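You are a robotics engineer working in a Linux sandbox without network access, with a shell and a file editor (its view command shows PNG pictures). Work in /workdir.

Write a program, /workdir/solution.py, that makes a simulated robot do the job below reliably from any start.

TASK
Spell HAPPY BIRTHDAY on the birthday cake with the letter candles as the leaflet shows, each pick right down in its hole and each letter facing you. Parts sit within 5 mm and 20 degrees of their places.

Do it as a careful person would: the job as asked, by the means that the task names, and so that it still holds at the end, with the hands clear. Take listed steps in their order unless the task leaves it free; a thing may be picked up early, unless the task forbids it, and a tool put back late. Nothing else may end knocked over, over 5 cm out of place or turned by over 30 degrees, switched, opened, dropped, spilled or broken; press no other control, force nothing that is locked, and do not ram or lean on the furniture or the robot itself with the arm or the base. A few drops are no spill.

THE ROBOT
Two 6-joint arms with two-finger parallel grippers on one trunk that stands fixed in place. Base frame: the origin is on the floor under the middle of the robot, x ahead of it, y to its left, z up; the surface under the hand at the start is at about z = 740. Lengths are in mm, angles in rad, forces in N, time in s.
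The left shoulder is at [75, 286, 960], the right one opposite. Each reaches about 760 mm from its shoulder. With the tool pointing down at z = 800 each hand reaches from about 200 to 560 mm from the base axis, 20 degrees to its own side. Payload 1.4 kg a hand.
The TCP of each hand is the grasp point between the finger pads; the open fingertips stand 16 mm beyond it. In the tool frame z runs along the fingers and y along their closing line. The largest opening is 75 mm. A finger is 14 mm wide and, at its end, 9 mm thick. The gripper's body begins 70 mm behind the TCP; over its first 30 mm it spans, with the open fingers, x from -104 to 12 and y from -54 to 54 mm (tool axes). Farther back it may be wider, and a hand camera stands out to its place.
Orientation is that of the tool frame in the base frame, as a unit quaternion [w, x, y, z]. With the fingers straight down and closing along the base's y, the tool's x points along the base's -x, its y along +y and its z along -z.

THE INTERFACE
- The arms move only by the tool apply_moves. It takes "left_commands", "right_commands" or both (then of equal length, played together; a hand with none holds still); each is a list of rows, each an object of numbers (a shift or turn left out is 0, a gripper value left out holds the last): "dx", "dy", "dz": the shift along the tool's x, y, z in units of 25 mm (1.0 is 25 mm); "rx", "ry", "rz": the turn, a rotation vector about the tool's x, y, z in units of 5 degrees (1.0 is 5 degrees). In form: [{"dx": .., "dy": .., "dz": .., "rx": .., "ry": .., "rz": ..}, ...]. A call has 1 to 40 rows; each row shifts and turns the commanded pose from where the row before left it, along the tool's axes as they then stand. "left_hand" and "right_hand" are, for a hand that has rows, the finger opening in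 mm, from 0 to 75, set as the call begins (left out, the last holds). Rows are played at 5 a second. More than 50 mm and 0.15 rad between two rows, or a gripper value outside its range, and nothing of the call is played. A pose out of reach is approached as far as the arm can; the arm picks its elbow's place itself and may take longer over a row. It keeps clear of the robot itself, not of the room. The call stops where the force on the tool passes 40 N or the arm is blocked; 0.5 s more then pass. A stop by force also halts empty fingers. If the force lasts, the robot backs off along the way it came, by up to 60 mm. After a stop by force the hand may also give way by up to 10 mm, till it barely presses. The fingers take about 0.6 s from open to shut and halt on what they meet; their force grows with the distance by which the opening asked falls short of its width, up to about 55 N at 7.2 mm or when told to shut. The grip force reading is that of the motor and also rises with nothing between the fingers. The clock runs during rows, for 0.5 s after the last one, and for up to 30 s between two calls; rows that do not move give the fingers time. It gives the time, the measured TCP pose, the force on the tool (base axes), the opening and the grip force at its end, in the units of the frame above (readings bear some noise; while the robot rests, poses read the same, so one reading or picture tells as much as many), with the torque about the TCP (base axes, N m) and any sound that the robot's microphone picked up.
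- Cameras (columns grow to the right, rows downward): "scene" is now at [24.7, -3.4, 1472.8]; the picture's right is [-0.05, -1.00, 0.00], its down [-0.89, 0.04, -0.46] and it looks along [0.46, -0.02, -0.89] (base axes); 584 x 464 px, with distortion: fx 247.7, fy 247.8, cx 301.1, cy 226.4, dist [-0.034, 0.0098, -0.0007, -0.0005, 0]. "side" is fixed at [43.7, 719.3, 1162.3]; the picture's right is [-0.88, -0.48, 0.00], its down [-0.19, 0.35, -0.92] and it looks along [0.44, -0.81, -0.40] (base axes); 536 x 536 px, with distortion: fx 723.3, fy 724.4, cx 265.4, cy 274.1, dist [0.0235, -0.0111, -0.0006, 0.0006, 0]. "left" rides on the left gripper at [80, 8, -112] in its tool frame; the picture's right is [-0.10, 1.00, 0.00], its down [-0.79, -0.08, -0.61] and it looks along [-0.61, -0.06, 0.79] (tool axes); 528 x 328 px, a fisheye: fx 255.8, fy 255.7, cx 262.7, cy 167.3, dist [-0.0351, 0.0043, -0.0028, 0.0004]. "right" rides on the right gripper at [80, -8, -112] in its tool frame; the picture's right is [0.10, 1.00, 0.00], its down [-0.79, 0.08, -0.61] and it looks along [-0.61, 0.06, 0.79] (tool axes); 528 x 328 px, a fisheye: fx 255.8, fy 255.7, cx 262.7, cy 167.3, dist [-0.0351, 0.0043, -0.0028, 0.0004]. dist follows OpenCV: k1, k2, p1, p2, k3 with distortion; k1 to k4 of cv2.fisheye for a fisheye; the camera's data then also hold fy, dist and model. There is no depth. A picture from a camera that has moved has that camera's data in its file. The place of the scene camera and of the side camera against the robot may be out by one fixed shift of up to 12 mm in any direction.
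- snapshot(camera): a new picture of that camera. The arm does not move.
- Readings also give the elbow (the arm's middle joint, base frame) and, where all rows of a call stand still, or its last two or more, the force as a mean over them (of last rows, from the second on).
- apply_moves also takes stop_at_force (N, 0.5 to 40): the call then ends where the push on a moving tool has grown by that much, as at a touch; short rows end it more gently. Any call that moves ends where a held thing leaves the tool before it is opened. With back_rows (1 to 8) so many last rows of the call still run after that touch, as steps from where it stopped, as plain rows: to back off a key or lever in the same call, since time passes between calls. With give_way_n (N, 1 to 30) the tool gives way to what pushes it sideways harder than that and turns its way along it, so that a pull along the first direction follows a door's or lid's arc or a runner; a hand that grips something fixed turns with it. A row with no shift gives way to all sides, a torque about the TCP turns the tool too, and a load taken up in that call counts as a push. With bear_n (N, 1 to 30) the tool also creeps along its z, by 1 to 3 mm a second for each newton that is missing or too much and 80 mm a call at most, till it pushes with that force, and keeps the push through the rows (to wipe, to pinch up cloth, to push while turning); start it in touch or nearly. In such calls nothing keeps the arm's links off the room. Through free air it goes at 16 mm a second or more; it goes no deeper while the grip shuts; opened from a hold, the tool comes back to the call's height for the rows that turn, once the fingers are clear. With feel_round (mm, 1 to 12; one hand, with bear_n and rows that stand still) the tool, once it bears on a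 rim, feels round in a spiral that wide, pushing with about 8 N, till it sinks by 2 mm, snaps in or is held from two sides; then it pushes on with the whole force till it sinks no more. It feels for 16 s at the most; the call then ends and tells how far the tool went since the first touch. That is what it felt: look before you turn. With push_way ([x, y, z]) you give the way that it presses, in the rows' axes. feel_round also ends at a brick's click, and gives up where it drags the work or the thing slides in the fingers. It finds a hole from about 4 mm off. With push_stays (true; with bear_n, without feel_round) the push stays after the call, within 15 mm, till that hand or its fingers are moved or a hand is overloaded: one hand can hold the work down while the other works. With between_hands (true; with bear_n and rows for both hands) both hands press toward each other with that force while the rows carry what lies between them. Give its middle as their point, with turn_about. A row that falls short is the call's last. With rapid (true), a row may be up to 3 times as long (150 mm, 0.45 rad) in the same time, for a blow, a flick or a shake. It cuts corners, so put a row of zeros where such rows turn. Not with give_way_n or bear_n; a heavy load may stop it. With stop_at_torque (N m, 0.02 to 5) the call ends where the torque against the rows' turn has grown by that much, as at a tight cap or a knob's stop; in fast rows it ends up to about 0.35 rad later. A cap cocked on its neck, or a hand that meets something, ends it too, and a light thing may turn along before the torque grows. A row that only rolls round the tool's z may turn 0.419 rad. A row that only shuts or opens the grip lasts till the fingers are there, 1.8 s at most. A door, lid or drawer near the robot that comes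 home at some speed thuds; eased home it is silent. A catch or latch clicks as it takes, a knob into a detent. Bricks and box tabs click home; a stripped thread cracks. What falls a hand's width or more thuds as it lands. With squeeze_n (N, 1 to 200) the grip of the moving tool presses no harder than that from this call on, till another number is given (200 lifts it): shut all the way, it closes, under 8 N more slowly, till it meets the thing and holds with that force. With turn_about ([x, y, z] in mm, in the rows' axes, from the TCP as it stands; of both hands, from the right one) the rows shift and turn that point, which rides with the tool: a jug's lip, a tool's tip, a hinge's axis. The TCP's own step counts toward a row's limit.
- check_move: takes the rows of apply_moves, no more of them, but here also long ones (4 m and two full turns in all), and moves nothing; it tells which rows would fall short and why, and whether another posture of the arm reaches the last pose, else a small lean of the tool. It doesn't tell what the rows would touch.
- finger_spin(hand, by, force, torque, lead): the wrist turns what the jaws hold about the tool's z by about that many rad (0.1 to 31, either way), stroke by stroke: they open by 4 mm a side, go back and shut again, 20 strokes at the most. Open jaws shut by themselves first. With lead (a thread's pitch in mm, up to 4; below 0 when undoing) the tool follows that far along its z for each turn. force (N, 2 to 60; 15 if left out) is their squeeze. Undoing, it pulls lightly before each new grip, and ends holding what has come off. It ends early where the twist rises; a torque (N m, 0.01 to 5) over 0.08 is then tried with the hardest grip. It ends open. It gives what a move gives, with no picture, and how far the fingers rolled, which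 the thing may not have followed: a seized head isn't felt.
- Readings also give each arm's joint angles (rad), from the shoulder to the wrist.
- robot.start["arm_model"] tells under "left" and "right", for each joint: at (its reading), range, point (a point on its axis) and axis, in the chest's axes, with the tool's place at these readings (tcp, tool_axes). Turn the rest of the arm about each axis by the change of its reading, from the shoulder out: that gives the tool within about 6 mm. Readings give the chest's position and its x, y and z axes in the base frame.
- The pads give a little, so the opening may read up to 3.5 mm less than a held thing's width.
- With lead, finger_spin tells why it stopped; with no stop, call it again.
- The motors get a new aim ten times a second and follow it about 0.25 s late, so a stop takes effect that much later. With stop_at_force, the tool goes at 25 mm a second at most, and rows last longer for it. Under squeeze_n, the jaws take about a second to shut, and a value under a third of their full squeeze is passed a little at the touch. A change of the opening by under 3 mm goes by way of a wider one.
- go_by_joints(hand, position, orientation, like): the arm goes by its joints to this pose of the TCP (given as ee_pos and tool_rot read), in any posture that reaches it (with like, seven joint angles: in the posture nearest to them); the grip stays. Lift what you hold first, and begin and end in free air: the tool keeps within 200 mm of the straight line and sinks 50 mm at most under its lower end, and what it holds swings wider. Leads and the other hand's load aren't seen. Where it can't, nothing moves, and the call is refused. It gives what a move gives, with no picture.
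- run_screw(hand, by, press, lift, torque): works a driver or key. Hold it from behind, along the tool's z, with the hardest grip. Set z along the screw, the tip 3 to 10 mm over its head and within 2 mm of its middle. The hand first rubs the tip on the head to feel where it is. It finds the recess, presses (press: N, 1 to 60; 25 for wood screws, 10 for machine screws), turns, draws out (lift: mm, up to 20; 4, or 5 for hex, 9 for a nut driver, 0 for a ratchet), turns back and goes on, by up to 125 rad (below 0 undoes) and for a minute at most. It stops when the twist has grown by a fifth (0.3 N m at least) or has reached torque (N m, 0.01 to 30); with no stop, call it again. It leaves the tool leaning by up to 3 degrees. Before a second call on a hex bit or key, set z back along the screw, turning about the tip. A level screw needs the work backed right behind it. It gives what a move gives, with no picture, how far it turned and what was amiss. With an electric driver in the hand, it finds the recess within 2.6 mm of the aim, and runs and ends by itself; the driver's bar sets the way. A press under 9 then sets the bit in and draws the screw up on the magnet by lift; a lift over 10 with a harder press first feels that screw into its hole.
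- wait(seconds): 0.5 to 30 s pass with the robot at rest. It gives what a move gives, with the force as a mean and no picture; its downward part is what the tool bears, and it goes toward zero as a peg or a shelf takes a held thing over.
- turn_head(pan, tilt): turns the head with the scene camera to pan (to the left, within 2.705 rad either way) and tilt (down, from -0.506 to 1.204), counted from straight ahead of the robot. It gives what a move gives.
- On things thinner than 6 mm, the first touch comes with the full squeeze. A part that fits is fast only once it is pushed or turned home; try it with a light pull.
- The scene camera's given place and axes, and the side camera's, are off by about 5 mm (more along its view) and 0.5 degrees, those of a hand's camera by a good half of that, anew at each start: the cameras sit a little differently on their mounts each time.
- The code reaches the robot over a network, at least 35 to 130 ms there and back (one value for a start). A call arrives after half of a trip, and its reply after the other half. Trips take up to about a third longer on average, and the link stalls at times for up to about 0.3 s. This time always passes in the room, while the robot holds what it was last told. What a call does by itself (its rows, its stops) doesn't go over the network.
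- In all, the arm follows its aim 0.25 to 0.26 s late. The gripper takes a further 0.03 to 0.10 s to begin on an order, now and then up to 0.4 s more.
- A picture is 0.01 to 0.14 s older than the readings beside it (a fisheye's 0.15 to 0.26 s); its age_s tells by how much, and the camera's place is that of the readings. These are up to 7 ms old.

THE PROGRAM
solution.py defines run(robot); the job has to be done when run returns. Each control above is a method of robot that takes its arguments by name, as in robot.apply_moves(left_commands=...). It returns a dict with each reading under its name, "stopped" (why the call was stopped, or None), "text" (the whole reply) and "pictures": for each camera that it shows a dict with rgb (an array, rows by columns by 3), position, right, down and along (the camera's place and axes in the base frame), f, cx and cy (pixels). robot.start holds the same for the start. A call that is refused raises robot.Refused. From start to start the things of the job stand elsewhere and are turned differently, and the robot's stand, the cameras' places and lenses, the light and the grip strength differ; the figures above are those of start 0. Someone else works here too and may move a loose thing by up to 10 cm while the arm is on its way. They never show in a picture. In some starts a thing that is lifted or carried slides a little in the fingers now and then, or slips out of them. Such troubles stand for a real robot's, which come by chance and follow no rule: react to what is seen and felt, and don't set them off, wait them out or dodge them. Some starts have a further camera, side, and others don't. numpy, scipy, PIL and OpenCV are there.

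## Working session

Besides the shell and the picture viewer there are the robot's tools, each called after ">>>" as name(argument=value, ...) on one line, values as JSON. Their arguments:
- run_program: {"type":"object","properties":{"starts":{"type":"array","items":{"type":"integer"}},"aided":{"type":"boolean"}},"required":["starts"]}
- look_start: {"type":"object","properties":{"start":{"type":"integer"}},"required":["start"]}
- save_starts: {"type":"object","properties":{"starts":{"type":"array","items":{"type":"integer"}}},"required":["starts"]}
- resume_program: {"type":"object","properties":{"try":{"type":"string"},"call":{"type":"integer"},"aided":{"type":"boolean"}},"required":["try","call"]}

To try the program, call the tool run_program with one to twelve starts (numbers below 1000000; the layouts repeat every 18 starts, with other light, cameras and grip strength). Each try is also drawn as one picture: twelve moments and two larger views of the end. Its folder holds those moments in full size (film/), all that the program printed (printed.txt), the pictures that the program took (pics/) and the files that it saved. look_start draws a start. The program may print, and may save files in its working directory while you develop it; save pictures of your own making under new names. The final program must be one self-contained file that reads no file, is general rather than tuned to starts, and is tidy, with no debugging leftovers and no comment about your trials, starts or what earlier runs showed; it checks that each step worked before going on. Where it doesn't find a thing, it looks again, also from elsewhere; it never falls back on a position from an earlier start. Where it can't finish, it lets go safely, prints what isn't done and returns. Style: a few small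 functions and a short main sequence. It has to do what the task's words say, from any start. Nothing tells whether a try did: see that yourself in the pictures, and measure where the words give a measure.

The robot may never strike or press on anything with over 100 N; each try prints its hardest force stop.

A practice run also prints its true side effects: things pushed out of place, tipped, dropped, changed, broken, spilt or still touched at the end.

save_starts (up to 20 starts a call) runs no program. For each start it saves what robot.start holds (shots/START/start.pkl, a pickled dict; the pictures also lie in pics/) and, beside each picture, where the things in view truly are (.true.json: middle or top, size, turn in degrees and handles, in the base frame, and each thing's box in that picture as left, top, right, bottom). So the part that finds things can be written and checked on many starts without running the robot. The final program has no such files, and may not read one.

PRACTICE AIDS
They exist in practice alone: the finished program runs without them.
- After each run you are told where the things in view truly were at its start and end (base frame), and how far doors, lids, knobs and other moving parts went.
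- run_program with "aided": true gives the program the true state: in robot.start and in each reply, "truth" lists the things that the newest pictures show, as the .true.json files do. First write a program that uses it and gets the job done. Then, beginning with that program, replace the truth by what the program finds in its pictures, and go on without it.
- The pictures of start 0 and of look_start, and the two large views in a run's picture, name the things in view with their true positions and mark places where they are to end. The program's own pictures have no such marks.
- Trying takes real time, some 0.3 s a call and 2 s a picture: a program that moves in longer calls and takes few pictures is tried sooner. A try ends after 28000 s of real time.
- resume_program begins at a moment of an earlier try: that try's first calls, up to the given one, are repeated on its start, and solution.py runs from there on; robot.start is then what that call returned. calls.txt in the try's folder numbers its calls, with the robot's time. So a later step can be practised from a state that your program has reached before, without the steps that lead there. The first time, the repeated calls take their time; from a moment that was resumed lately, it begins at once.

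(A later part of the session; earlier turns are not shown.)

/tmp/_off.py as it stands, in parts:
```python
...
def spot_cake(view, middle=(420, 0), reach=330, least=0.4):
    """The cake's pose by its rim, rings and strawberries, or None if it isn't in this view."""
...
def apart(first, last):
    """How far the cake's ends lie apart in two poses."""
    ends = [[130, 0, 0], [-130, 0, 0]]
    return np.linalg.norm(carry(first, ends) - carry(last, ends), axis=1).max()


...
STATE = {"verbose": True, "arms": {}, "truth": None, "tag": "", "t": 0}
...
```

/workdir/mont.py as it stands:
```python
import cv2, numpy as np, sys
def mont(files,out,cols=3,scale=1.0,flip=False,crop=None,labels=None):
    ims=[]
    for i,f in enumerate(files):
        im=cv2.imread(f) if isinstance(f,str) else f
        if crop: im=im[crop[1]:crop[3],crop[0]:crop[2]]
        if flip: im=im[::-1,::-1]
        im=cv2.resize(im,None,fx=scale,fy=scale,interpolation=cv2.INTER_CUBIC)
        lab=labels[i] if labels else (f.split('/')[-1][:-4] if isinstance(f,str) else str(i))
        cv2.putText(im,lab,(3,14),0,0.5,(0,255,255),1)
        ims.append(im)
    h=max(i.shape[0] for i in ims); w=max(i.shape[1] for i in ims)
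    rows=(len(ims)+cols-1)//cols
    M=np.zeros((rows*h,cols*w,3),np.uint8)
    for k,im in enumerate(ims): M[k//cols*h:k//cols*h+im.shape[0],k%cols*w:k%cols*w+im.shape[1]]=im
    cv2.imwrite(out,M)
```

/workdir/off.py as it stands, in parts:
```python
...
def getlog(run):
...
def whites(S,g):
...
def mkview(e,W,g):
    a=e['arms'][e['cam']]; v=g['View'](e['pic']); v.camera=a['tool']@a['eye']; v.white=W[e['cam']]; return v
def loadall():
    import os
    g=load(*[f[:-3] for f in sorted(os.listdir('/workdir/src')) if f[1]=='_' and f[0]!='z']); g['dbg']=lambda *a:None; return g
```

>>> run_program(starts=[42,44,41,31,35,46], aided=true)

```text
start 42: the program ran to its end; ended at 1169 s after 782 calls; force stops 0; side effects: none; picture: runs/018_start42/film.png
truly, at the start (base frame, mm): birthday cake middle [321.0, 20.0, 785.0], turned 164.0 degrees; red letter candle middle [284.0, -211.0, 779.0], turned -108.0 degrees; yellow letter candle middle [228.0, 222.0, 779.0], turned -66.0 degrees; blue letter candle middle [271.0, 299.0, 779.0], turned -66.0 degrees; blue letter candle middle [359.0, -207.0, 779.0], turned -108.0 degrees; green letter candle middle [207.0, 270.0, 779.0], turned -66.0 degrees; orange letter candle middle [293.0, 252.0, 779.0], turned -66.0 degrees; purple letter candle middle [251.0, -308.0, 779.0], turned -108.0 degrees; teal letter candle middle [186.0, 317.0, 779.0], turned -66.0 degrees; pink letter candle middle [326.0, -306.0, 779.0], turned -108.0 degrees; red letter candle middle [249.0, 346.0, 779.0], turned -66.0 degrees; brown letter candle middle [301.0, -160.0, 779.0], turned -108.0 degrees; yellow letter candle middle [342.0, -256.0, 779.0], turned -108.0 degrees; green letter candle middle [268.0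, -259.0, 779.0], turned -108.0 degrees; dark candle block middle [324.0, -251.0, 755.0], turned -108.0 degrees; pale candle block middle [253.0, 290.0, 755.0], turned -66.0 degrees
truly, at the end (base frame, mm): birthday cake middle [419.0, 21.0, 785.0], turned -89.0 degrees; red letter candle middle [389.0, 9.0, 807.0], turned -89.0 degrees; yellow letter candle middle [446.0, 49.0, 807.0], turned -89.0 degrees; blue letter candle middle [445.0, 23.0, 807.0], turned -89.0 degrees; blue letter candle middle [446.0, -4.0, 807.0], turned -89.0 degrees; green letter candle middle [446.0, -30.0, 807.0], turned -88.0 degrees; orange letter candle middle [387.0, 114.0, 807.0], turned -89.0 degrees; purple letter candle middle [389.0, 88.0, 807.0], turned -89.0 degrees; teal letter candle middle [388.0, 62.0, 807.0], turned -89.0 degrees; pink letter candle middle [389.0, 34.0, 807.0], turned -90.0 degrees; red letter candle middle [446.0, 76.0, 807.0], turned -89.0 degrees; brown letter candle middle [389.0, -18.0, 807.0], turned -89.0 degrees; yellow letter candle middle [390.0, -44.0, 807.0], turned -89.0 degrees; green letter candle middle [390.0, -71.0, 807.0], turned -89.0 degrees; pale candle block middle [287.0, 290.0, 755.0], turned -63.0 degrees; dark candle block middle [325.0, -252.0, 755.0], turned -110.0 degrees
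10 D no D is to be seen
10 D no D is to be seen
The cake reads HAPPY BIRTHDAY.

start 44: the program ran to its end; ended at 1043 s after 673 calls; force stops 0; side effects: none; picture: runs/018_start44/film.png
truly, at the start (base frame, mm): birthday cake middle [452.0, -38.0, 785.0], turned 85.0 degrees; red letter candle middle [465.0, -367.0, 779.0], turned -122.0 degrees; yellow letter candle middle [430.0, 249.0, 779.0], turned -66.0 degrees; blue letter candle middle [474.0, 325.0, 779.0], turned -66.0 degrees; blue letter candle middle [540.0, -381.0, 779.0], turned -122.0 degrees; green letter candle middle [409.0, 297.0, 779.0], turned -66.0 degrees; orange letter candle middle [495.0, 278.0, 779.0], turned -66.0 degrees; purple letter candle middle [411.0, -455.0, 779.0], turned -122.0 degrees; teal letter candle middle [388.0, 344.0, 779.0], turned -66.0 degrees; pink letter candle middle [484.0, -469.0, 779.0], turned -122.0 degrees; red letter candle middle [452.0, 373.0, 779.0], turned -66.0 degrees; brown letter candle middle [494.0, -323.0, 779.0], turned -122.0 degrees; yellow letter candle middle [512.0, -425.0, 779.0], turned -122.0 degrees; green letter candle middle [438.0, -410.0, 779.0], turned -122.0 degrees; pale candle block middle [456.0, 317.0, 755.0], turned -66.0 degrees; dark candle block middle [495.0, -416.0, 755.0], turned -122.0 degrees
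truly, at the end (base frame, mm): birthday cake middle [367.0, 0.0, 785.0], turned -87.0 degrees; red letter candle middle [339.0, -16.0, 807.0], turned -87.0 degrees; yellow letter candle middle [392.0, 29.0, 807.0], turned -86.0 degrees; blue letter candle middle [395.0, 3.0, 807.0], turned -86.0 degrees; blue letter candle middle [396.0, -24.0, 807.0], turned -87.0 degrees; green letter candle middle [398.0, -50.0, 807.0], turned -86.0 degrees; orange letter candle middle [331.0, 92.0, 807.0], turned -86.0 degrees; purple letter candle middle [333.0, 65.0, 807.0], turned -87.0 degrees; teal letter candle middle [335.0, 39.0, 807.0], turned -86.0 degrees; pink letter candle middle [337.0, 12.0, 807.0], turned -87.0 degrees; red letter candle middle [390.0, 55.0, 807.0], turned -86.0 degrees; brown letter candle middle [340.0, -41.0, 807.0], turned -87.0 degrees; yellow letter candle middle [342.0, -69.0, 807.0], turned -87.0 degrees; green letter candle middle [342.0, -94.0, 807.0], turned -87.0 degrees; dark candle block middle [494.0, -415.0, 755.0], turned -122.0 degrees; pale candle block middle [455.0, 316.0, 755.0], turned -66.0 degrees
10 D the D doesn't stand in its hole
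The cake reads HAPPY BIRTHDAY.

start 41: the program ran to its end; ended at 906 s after 581 calls; force stops 0; side effects: none; picture: runs/018_start41/film.png
truly, at the start (base frame, mm): birthday cake middle [472.0, 40.0, 785.0], turned 173.0 degrees; red letter candle middle [530.0, -263.0, 779.0], turned -87.0 degrees; yellow letter candle middle [371.0, 267.0, 779.0], turned -107.0 degrees; blue letter candle middle [454.0, 297.0, 779.0], turned -107.0 degrees; blue letter candle middle [599.0, -231.0, 779.0], turned -87.0 degrees; green letter candle middle [386.0, 317.0, 779.0], turned -107.0 degrees; orange letter candle middle [439.0, 247.0, 779.0], turned -107.0 degrees; purple letter candle middle [536.0, -365.0, 779.0], turned -87.0 degrees; teal letter candle middle [401.0, 367.0, 779.0], turned -107.0 degrees; pink letter candle middle [605.0, -335.0, 779.0], turned -87.0 degrees; red letter candle middle [468.0, 347.0, 779.0], turned -107.0 degrees; brown letter candle middle [528.0, -209.0, 779.0], turned -87.0 degrees; yellow letter candle middle [602.0, -283.0, 779.0], turned -87.0 degrees; green letter candle middle [533.0, -313.0, 779.0], turned -87.0 degrees; pale candle block middle [434.0, 302.0, 755.0], turned -107.0 degrees; dark candle block middle [582.0, -285.0, 755.0], turned -87.0 degrees
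truly, at the end (base frame, mm): birthday cake middle [406.0, 7.0, 785.0], turned -92.0 degrees; red letter candle middle [493.0, -264.0, 779.0], turned -85.0 degrees; yellow letter candle middle [433.0, 33.0, 807.0], turned -92.0 degrees; blue letter candle middle [433.0, 7.0, 807.0], turned -92.0 degrees; blue letter candle middle [432.0, -19.0, 807.0], turned -93.0 degrees; green letter candle middle [431.0, -46.0, 807.0], turned -92.0 degrees; orange letter candle middle [379.0, 102.0, 807.0], turned -92.0 degrees; purple letter candle middle [378.0, 75.0, 807.0], turned -93.0 degrees; teal letter candle middle [400.0, 367.0, 779.0], turned -88.0 degrees; pink letter candle middle [575.0, -330.0, 779.0], turned -81.0 degrees; red letter candle middle [434.0, 60.0, 807.0], turned -93.0 degrees; brown letter candle middle [486.0, -212.0, 779.0], turned -81.0 degrees; yellow letter candle middle [567.0, -278.0, 779.0], turned -81.0 degrees; green letter candle middle [501.0, -315.0, 779.0], turned -81.0 degrees; pale candle block middle [434.0, 302.0, 755.0], turned -107.0 degrees; dark candle block middle [548.0, -282.0, 755.0], turned -81.0 degrees
6 I the I isn't where it should be
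7 R the cake has moved
7 R the cake has moved
7 R the cake has moved
7 R the cake has moved
7 R the cake has moved
Stopped: the cake has moved.
Not done: R in hole 8, T in hole 9, H in hole 10, D in hole 11, A in hole 12, Y in hole 13

start 31: the program ran to its end; ended at 893 s after 596 calls; force stops 0; side effects: none; picture: runs/018_start31/film.png
truly, at the start (base frame, mm): birthday cake middle [346.0, 74.0, 785.0], turned 161.0 degrees; red letter candle middle [365.0, -311.0, 779.0], turned -53.0 degrees; yellow letter candle middle [240.0, 349.0, 779.0], turned -107.0 degrees; blue letter candle middle [323.0, 378.0, 779.0], turned -107.0 degrees; blue letter candle middle [405.0, -246.0, 779.0], turned -53.0 degrees; green letter candle middle [256.0, 398.0, 779.0], turned -107.0 degrees; orange letter candle middle [308.0, 328.0, 779.0], turned -107.0 degrees; purple letter candle middle [427.0, -393.0, 779.0], turned -53.0 degrees; teal letter candle middle [272.0, 448.0, 779.0], turned -107.0 degrees; pink letter candle middle [467.0, -330.0, 779.0], turned -53.0 degrees; red letter candle middle [338.0, 427.0, 779.0], turned -107.0 degrees; brown letter candle middle [334.0, -268.0, 779.0], turned -53.0 degrees; yellow letter candle middle [436.0, -288.0, 779.0], turned -53.0 degrees; green letter candle middle [396.0, -351.0, 779.0], turned -53.0 degrees; pale candle block middle [304.0, 383.0, 755.0], turned -107.0 degrees; dark candle block middle [421.0, -300.0, 755.0], turned -53.0 degrees
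truly, at the end (base frame, mm): birthday cake middle [382.0, 17.0, 785.0], turned -93.0 degrees; red letter candle middle [351.0, 4.0, 807.0], turned -95.0 degrees; yellow letter candle middle [410.0, 42.0, 807.0], turned -93.0 degrees; blue letter candle middle [410.0, 16.0, 807.0], turned -94.0 degrees; blue letter candle middle [408.0, -11.0, 807.0], turned -93.0 degrees; green letter candle middle [406.0, -37.0, 807.0], turned -94.0 degrees; orange letter candle middle [358.0, 112.0, 807.0], turned -94.0 degrees; purple letter candle middle [357.0, 85.0, 807.0], turned -94.0 degrees; teal letter candle middle [354.0, 57.0, 807.0], turned -94.0 degrees; pink letter candle middle [353.0, 33.0, 807.0], turned -94.0 degrees; red letter candle middle [412.0, 67.0, 807.0], turned -93.0 degrees; brown letter candle middle [350.0, -20.0, 807.0], turned -94.0 degrees; yellow letter candle middle [349.0, -47.0, 807.0], turned -93.0 degrees; green letter candle middle [347.0, -73.0, 807.0], turned -94.0 degrees; pale candle block middle [304.0, 382.0, 755.0], turned -107.0 degrees; dark candle block middle [421.0, -300.0, 755.0], turned -53.0 degrees
The cake reads HAPPY BIRTHDAY.

start 35: the program ran to its end; ended at 469 s after 406 calls; force stops 0; side effects: none; picture: runs/018_start35/film.png
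truly, at the start (base frame, mm): birthday cake middle [322.0, -95.0, 785.0], turned -97.0 degrees; red letter candle middle [420.0, -435.0, 779.0], turned -110.0 degrees; yellow letter candle middle [223.0, 157.0, 779.0], turned -97.0 degrees; blue letter candle middle [299.0, 201.0, 779.0], turned -97.0 degrees; blue letter candle middle [496.0, -434.0, 779.0], turned -110.0 degrees; green letter candle middle [229.0, 209.0, 779.0], turned -97.0 degrees; orange letter candle middle [294.0, 149.0, 779.0], turned -97.0 degrees; purple letter candle middle [385.0, -532.0, 779.0], turned -110.0 degrees; teal letter candle middle [236.0, 260.0, 779.0], turned -97.0 degrees; pink letter candle middle [460.0, -531.0, 779.0], turned -110.0 degrees; red letter candle middle [305.0, 252.0, 779.0], turned -97.0 degrees; brown letter candle middle [439.0, -386.0, 779.0], turned -110.0 degrees; yellow letter candle middle [478.0, -483.0, 779.0], turned -110.0 degrees; green letter candle middle [403.0, -483.0, 779.0], turned -110.0 degrees; pale candle block middle [280.0, 202.0, 755.0], turned -97.0 degrees; dark candle block middle [459.0, -477.0, 755.0], turned -110.0 degrees
truly, at the end (base frame, mm): birthday cake middle [386.0, -81.0, 785.0], turned -89.0 degrees; red letter candle middle [420.0, -435.0, 779.0], turned -110.0 degrees; yellow letter candle middle [230.0, 158.0, 779.0], turned -97.0 degrees; blue letter candle middle [306.0, 201.0, 779.0], turned -89.0 degrees; blue letter candle middle [496.0, -434.0, 779.0], turned -110.0 degrees; green letter candle middle [236.0, 209.0, 779.0], turned -97.0 degrees; orange letter candle middle [301.0, 149.0, 779.0], turned -97.0 degrees; purple letter candle middle [385.0, -532.0, 779.0], turned -110.0 degrees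; teal letter candle middle [242.0, 261.0, 779.0], turned -97.0 degrees; pink letter candle middle [460.0, -531.0, 779.0], turned -110.0 degrees; red letter candle middle [413.0, -26.0, 807.0], turned -89.0 degrees; brown letter candle middle [439.0, -386.0, 779.0], turned -110.0 degrees; yellow letter candle middle [478.0, -483.0, 779.0], turned -110.0 degrees; green letter candle middle [403.0, -483.0, 779.0], turned -110.0 degrees; dark candle block middle [459.0, -477.0, 755.0], turned -110.0 degrees; pale candle block middle [286.0, 203.0, 755.0], turned -97.0 degrees
1 A the left hand can't reach the candle
1 A the left hand can't reach the candle
1 A the left hand can't reach the candle
1 A the left hand can't reach the candle
1 A the left hand can't reach the candle
Stopped: the left hand can't reach the candle.
Not done: A in hole 2, P in hole 3, P in hole 4, Y in hole 5, B in hole 6, I in hole 7, R in hole 8, T in hole 9, H in hole 10, D in hole 11, A in hole 12, Y in hole 13

start 46: the program ran to its end; ended at 159 s after 111 calls; force stops 0; side effects: none; picture: runs/018_start46/film.png
truly, at the start (base frame, mm): birthday cake middle [518.0, -34.0, 785.0], turned 159.0 degrees; red letter candle middle [512.0, -336.0, 779.0], turned -86.0 degrees; yellow letter candle middle [479.0, 265.0, 779.0], turned -86.0 degrees; blue letter candle middle [546.0, 322.0, 779.0], turned -86.0 degrees; blue letter candle middle [580.0, -304.0, 779.0], turned -86.0 degrees; green letter candle middle [476.0, 317.0, 779.0], turned -86.0 degrees; orange letter candle middle [550.0, 270.0, 779.0], turned -86.0 degrees; purple letter candle middle [519.0, -438.0, 779.0], turned -86.0 degrees; teal letter candle middle [473.0, 369.0, 779.0],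 turned -86.0 degrees; pink letter candle middle [587.0, -408.0, 779.0], turned -86.0 degrees; red letter candle middle [542.0, 373.0, 779.0], turned -86.0 degrees; brown letter candle middle [509.0, -283.0, 779.0], turned -86.0 degrees; yellow letter candle middle [583.0, -356.0, 779.0], turned -86.0 degrees; green letter candle middle [515.0, -387.0, 779.0], turned -86.0 degrees; pale candle block middle [526.0, 320.0, 755.0], turned -86.0 degrees; dark candle block middle [564.0, -358.0, 755.0], turned -86.0 degrees
truly, at the end (base frame, mm): birthday cake middle [518.0, -34.0, 785.0], turned 159.0 degrees; red letter candle middle [512.0, -336.0, 779.0], turned -86.0 degrees; yellow letter candle middle [479.0, 265.0, 779.0], turned -86.0 degrees; blue letter candle middle [546.0, 322.0, 779.0], turned -86.0 degrees; blue letter candle middle [580.0, -304.0, 779.0], turned -86.0 degrees; green letter candle middle [476.0, 317.0, 779.0], turned -86.0 degrees; orange letter candle middle [550.0, 270.0, 779.0], turned -86.0 degrees; purple letter candle middle [519.0, -438.0, 779.0], turned -86.0 degrees; teal letter candle middle [473.0, 369.0, 779.0], turned -86.0 degrees; pink letter candle middle [587.0, -408.0, 779.0], turned -86.0 degrees; red letter candle middle [542.0, 373.0, 779.0], turned -86.0 degrees; brown letter candle middle [509.0, -283.0, 779.0], turned -86.0 degrees; yellow letter candle middle [583.0, -356.0, 779.0], turned -86.0 degrees; green letter candle middle [515.0, -387.0, 779.0], turned -86.0 degrees; pale candle block middle [526.0, 320.0, 755.0], turned -86.0 degrees; dark candle block middle [564.0, -358.0, 755.0], turned -86.0 degrees
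Stopped: the hand cameras don't make out the cake.
Not done: H in hole 1, A in hole 2, P in hole 3, P in hole 4, Y in hole 5, B in hole 6, I in hole 7, R in hole 8, T in hole 9, H in hole 10, D in hole 11, A in hole 12, Y in hole 13
```

```bash
cd /workdir && grep -E "^(calib|cake|tow|stroke)" runs/018_start35/dev.txt | head -14 | cut -c1-200; echo; grep -E "^(tow|grip|width)" runs/018_start42/dev.txt | tr '\n' ';' | cut -c1-900; echo;  grep -E "^(tow|grip|width)" runs/018_start41/dev.txt | tr '\n' ';' | cut -c1-700; echo; awk '/===== 6/,0' runs/018_start41/dev.txt | head -34 | cut -c1-170; cut -c1-250 runs/018_start46/dev.txt | head; python - <<'E'
from off import *
import numpy as np
g=loadall(); globals().update({k:v for k,v in g.items() if k[0]!='_'})
st,S,L=getlog('018_start46'); ims=[];lab=[]
for k,e in enumerate(S[:12]):
    print(k,e['cam'],e['t'],end='; ')
    if e['cam']!='scene': ims.append(e['pic']['rgb'][::-1,::-1,::-1].copy()); lab.append(f"46/{k}")
st,S,L=getlog('018_start41'); W=whites(S,g)
for k,e in enumerate(S):
    if e['tag']=='station':
        v=mkview(e,W,g); c=spot_cake(v,e['info']['cake'][:2,3],250,0); print(e['info']['hole'],e['cam'],np.round(STATE['likeness'],2),round(apart(c,e['info']['cake'])))
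        if e['info']['hole'] in(5,7) and len(ims)<12: ims.append(e['pic']['rgb'][::-1,::-1,::-1].copy()); lab.append(f"41/{k}")
mont(ims,'v/a.png',cols=4,scale=0.75,labels=lab)
E
```

```text
calibration [13.7  4.  -0.6  1. ] rms [0.3 0.3 1.1 0.8 0.5 0.8] tips [ 0.  -0.   0.2  0.3  0.6  0.2 -0.4 -0.2] (7, array([-1.1,  0.8,  0.1, -0.3, -0. ,  2.2]), array([-0.1, -0.2,  0. ,  1.9, -0.5, -2.
calibration [13.7  4.  -0.6  1. ] rms [0.3 0.3 1.1 0.8 0.5 0.8] tips [ 0.  -0.   0.2  0.3  0.6  0.2 -0.4 -0.2] (7, array([-1.1,  0.8,  0.1, -0.3, -0. ,  2.2]), array([-0.1, -0.2,  0. ,  1.9, -0.5, -2.
cake [328. -95.] -96 room 200 506 [(array([285.9, 201.5]), -96), (array([ 472.4, -468.5]), -111)] gap 50
tow? left 230 284 15
tow P [12.7  0.5 -0. ] lag [-10.5   0.3  -0.7] [-4.8 -0.4  2.8]
tow P [11.4 -0.3  0.4] lag [-20.6   0.7  -1.1] [-4.8 -0.6  2.6]
tow P [ 8.9 -1.1  0.8] lag [-28.3   1.7  -1.9] [-5.3 -0.2  2.8]
cake [328. -95.] -96 room 200 506 [(array([285.9, 201.5]), -96), (array([ 476. , -465.1]), -108)] gap 50
tow? right 410 473 0
stroke 1 5.959384841385088 ([120, 0, 0], [1, 0, 0]) 10 {1: array([5.7, 9.3, 0.1]), -1: array([ 3.8, -6.6,  0.1])}
cake [391.3 -79.4] -88 room 200 506 [(array([285.9, 201.5]), -96), (array([ 476. , -465.1]), -108)] gap 25
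cake [391.3 -79.4] -88 room 200 506 [(array([285.9, 201.5]), -96), (array([ 475. , -468.2]), -108)] gap 25
tow? left 230 284 15
tow P [12.7  0.3  0.6] lag [-11.2   0.5  -2.5] [-2.8 -0.6  0.3]

tow? left 182 235 42;grip 0 20 checks 9;tow P [35.8  0.7  0.8] lag [-31.   -0.6   0.7] [-6.6 -0.3  4.7];tow P [ 3.  -0.4  1. ] lag [-30.4  -0.1  -0.3] [-4.3  0.8  4.2];tow P [2.8 0.3 1.3] lag [-32.9  -0.4  -1.5] [-6.1  1.4  3.2];tow? right 264 323 0;grip 0 20 checks 3;grip 0 20 checks 3;grip 0 20 checks 3;grip 0 20 checks 2;grip -15 28 checks 7;grip 0 20 checks 3;grip 0 28 checks 3;grip 30 12 checks 34;grip 0 20 checks 2;grip 0 20 checks 2;tow? left 214 271 0;tow? right 268 325 0;tow? left 214 271 0;tow? right 268 325 0;grip 0 20 checks 0;grip 0 20 checks 2;grip 0 20 checks 2;

tow? left 385 428 0;tow? right 525 543 -38;grip 0 20 checks 0;tow H [-20.8   0.2  -0.8] lag [15.7 -2.7  0.6] [3.2 0.7 0.2];tow H [-5.2  0.2 -1.6] lag [18.9 -2.8  2.1] [4.1 0.7 0.2];tow H [ 0.2  0.1 -2. ] lag [18.1 -2.9  3.9] [3.8 0.4 0.9];grip 15 20 checks 0;grip 0 20 checks 0;grip 0 20 checks 0;grip -30 20 checks 0;grip 15 28 checks 0;grip 0 20 checks 0;grip 0 20 checks 0;tow? left 385 428 0;tow? right 488 511 -4;grip 0 20 checks 0;grip 15 20 checks 0;

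===== 6 I 647.3
standing [ 505.7 -388.1  750.3] -87 ([509.0, -366.0, 779.0], -81.0, 2)
grip 0 20 checks 0
fit above [ 505.3 -388.1  750.3] -85 0.01
TROUBLE the I isn't where it should be [(array([229.9, 479.5, 979.3]), 20.9), (array([ 505. , -385.6,  857.7]), 26.1)]
[('birthd', [406.0, 7.0, 785.0], -92.0, 0), ('dark c', [548.0, -282.0, 755.0], -81.0, 0), ('pale c', [434.0, 302.0, 755.0], -107.0, 0)]
cake [406.5  -0.6] -94 room 300 690 [(array([451.1, 293.6]), -108), (array([ 543.5, -295.1]), -84)] gap 40
seated 6 0.0
seated 6 0.0
tow? left 385 428 0
tow? right 488 511 -4
standing [ 501.  -386.5  750.2] -81 ([509.0, -366.0, 779.0], -81.0, 2)
grip 0 20 checks 0
fit above [ 496.  -391.2  755.2] -81 0.57
fit at [ 496.5 -391.3  749.9] -81 0.72
rings 3 [ 3.5  1.  -3.9] [ 0.  -0.1  0.3]
aisle tip [ 0.   0.  -2.3] w 7.1 ([399.0, 73.0, 844.0], -93.0, 2)
rings 3 [2.  0.1 0.5] [ 0. -0. -0.]
lower [-1.8 -0.3  1.9] [ -1.   -1.  -14.3] [ -1.   -1.  -21.1] [ -0.6  -1.1 -21.6] push [  1.2  -0.5 -21.6] lag [-0.7 -2.4 18.4]
seated 6 0.84
placed ([378.0, 75.0, 807.0], -93.0, 3)
===== 7 R 763.9
standing [412.1 360.4 748.8] -108 ([401.0, 367.0, 779.0], -107.0, 2)
grip 15 20 checks 0
fit above [412.6 359.7 747.6] -108 0.84
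fit at [414.  359.  745.5] -106 0.8
TROUBLE the cake has moved [(array([406.8,  45.5, 903.2]), 7.7), (array([ 230.3, -479.7,  979.1]), 19.8)]
[('birthd', [406.0, 7.0, 785.0], -92.0, 0), ('pale c', [434.0, 302.0, 755.0], -107.0, 0), ('candle', [773.0, 53.0, 873.0], -89.0, 0)]
cake [406.5  -0.6] -94 room 300 690 [(array([451.1, 293.6]), -108), (array([ 543.9, -298.3]), -84)] gap 41
TROUBLE the cake has moved [(array([408.1,  40.8, 902.8]), 7.7), (array([ 229.2, -479.4,  979.2]), 19.8)]
[('birthd', [406.0, 7.0, 785.0], -92.0, 0), ('pale c', [434.0, 302.0, 755.0], -107.0, 0), ('candle', [773.0, 53.0, 873.0], -89.0, 0)]
cake [406.5  -0.6] -94 room 300 690 [(array([451.1, 293.6]), -108), (array([ 543.9, -298.3]), -84)] gap 41
TROUBLE the cake has moved [(array([407.3,  38.1, 903.1]), 7.7), (array([ 229.5, -479.7,  979.6]), 19.8)]
[('birthd', [406.0, 7.0, 785.0], -92.0, 0), ('pale c', [434.0, 302.0, 755.0], -107.0, 0), ('candle', [773.0, 53.0, 873.0], -89.0, 0)]
0 scene 4.3; 1 left 13.8; 2 left 18.5; 3 left 21.6; 4 left 26.5; 5 left 30.1; 6 left 34.9; 7 scene 42.4; 8 left 51.8; 9 left 56.5; 10 left 59.6; 11 left 64.8; 0 left [0.7 0.5] 2
1 left [0.6 0.5] 2
2 left [0.6 0.5] 5
3 right [0.6 0.6] 9
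4 left [0.5 0.5] 13
5 left [0.6 0.6] 2
6 right [0.4 0.5] 9
7 left [0.5 0.4] 30
7 left [0.5 0.4] 25
7 left [0.5 0.4] 26
7 left [0.5 0.5] 26
7 left [0.5 0.4] 26
```

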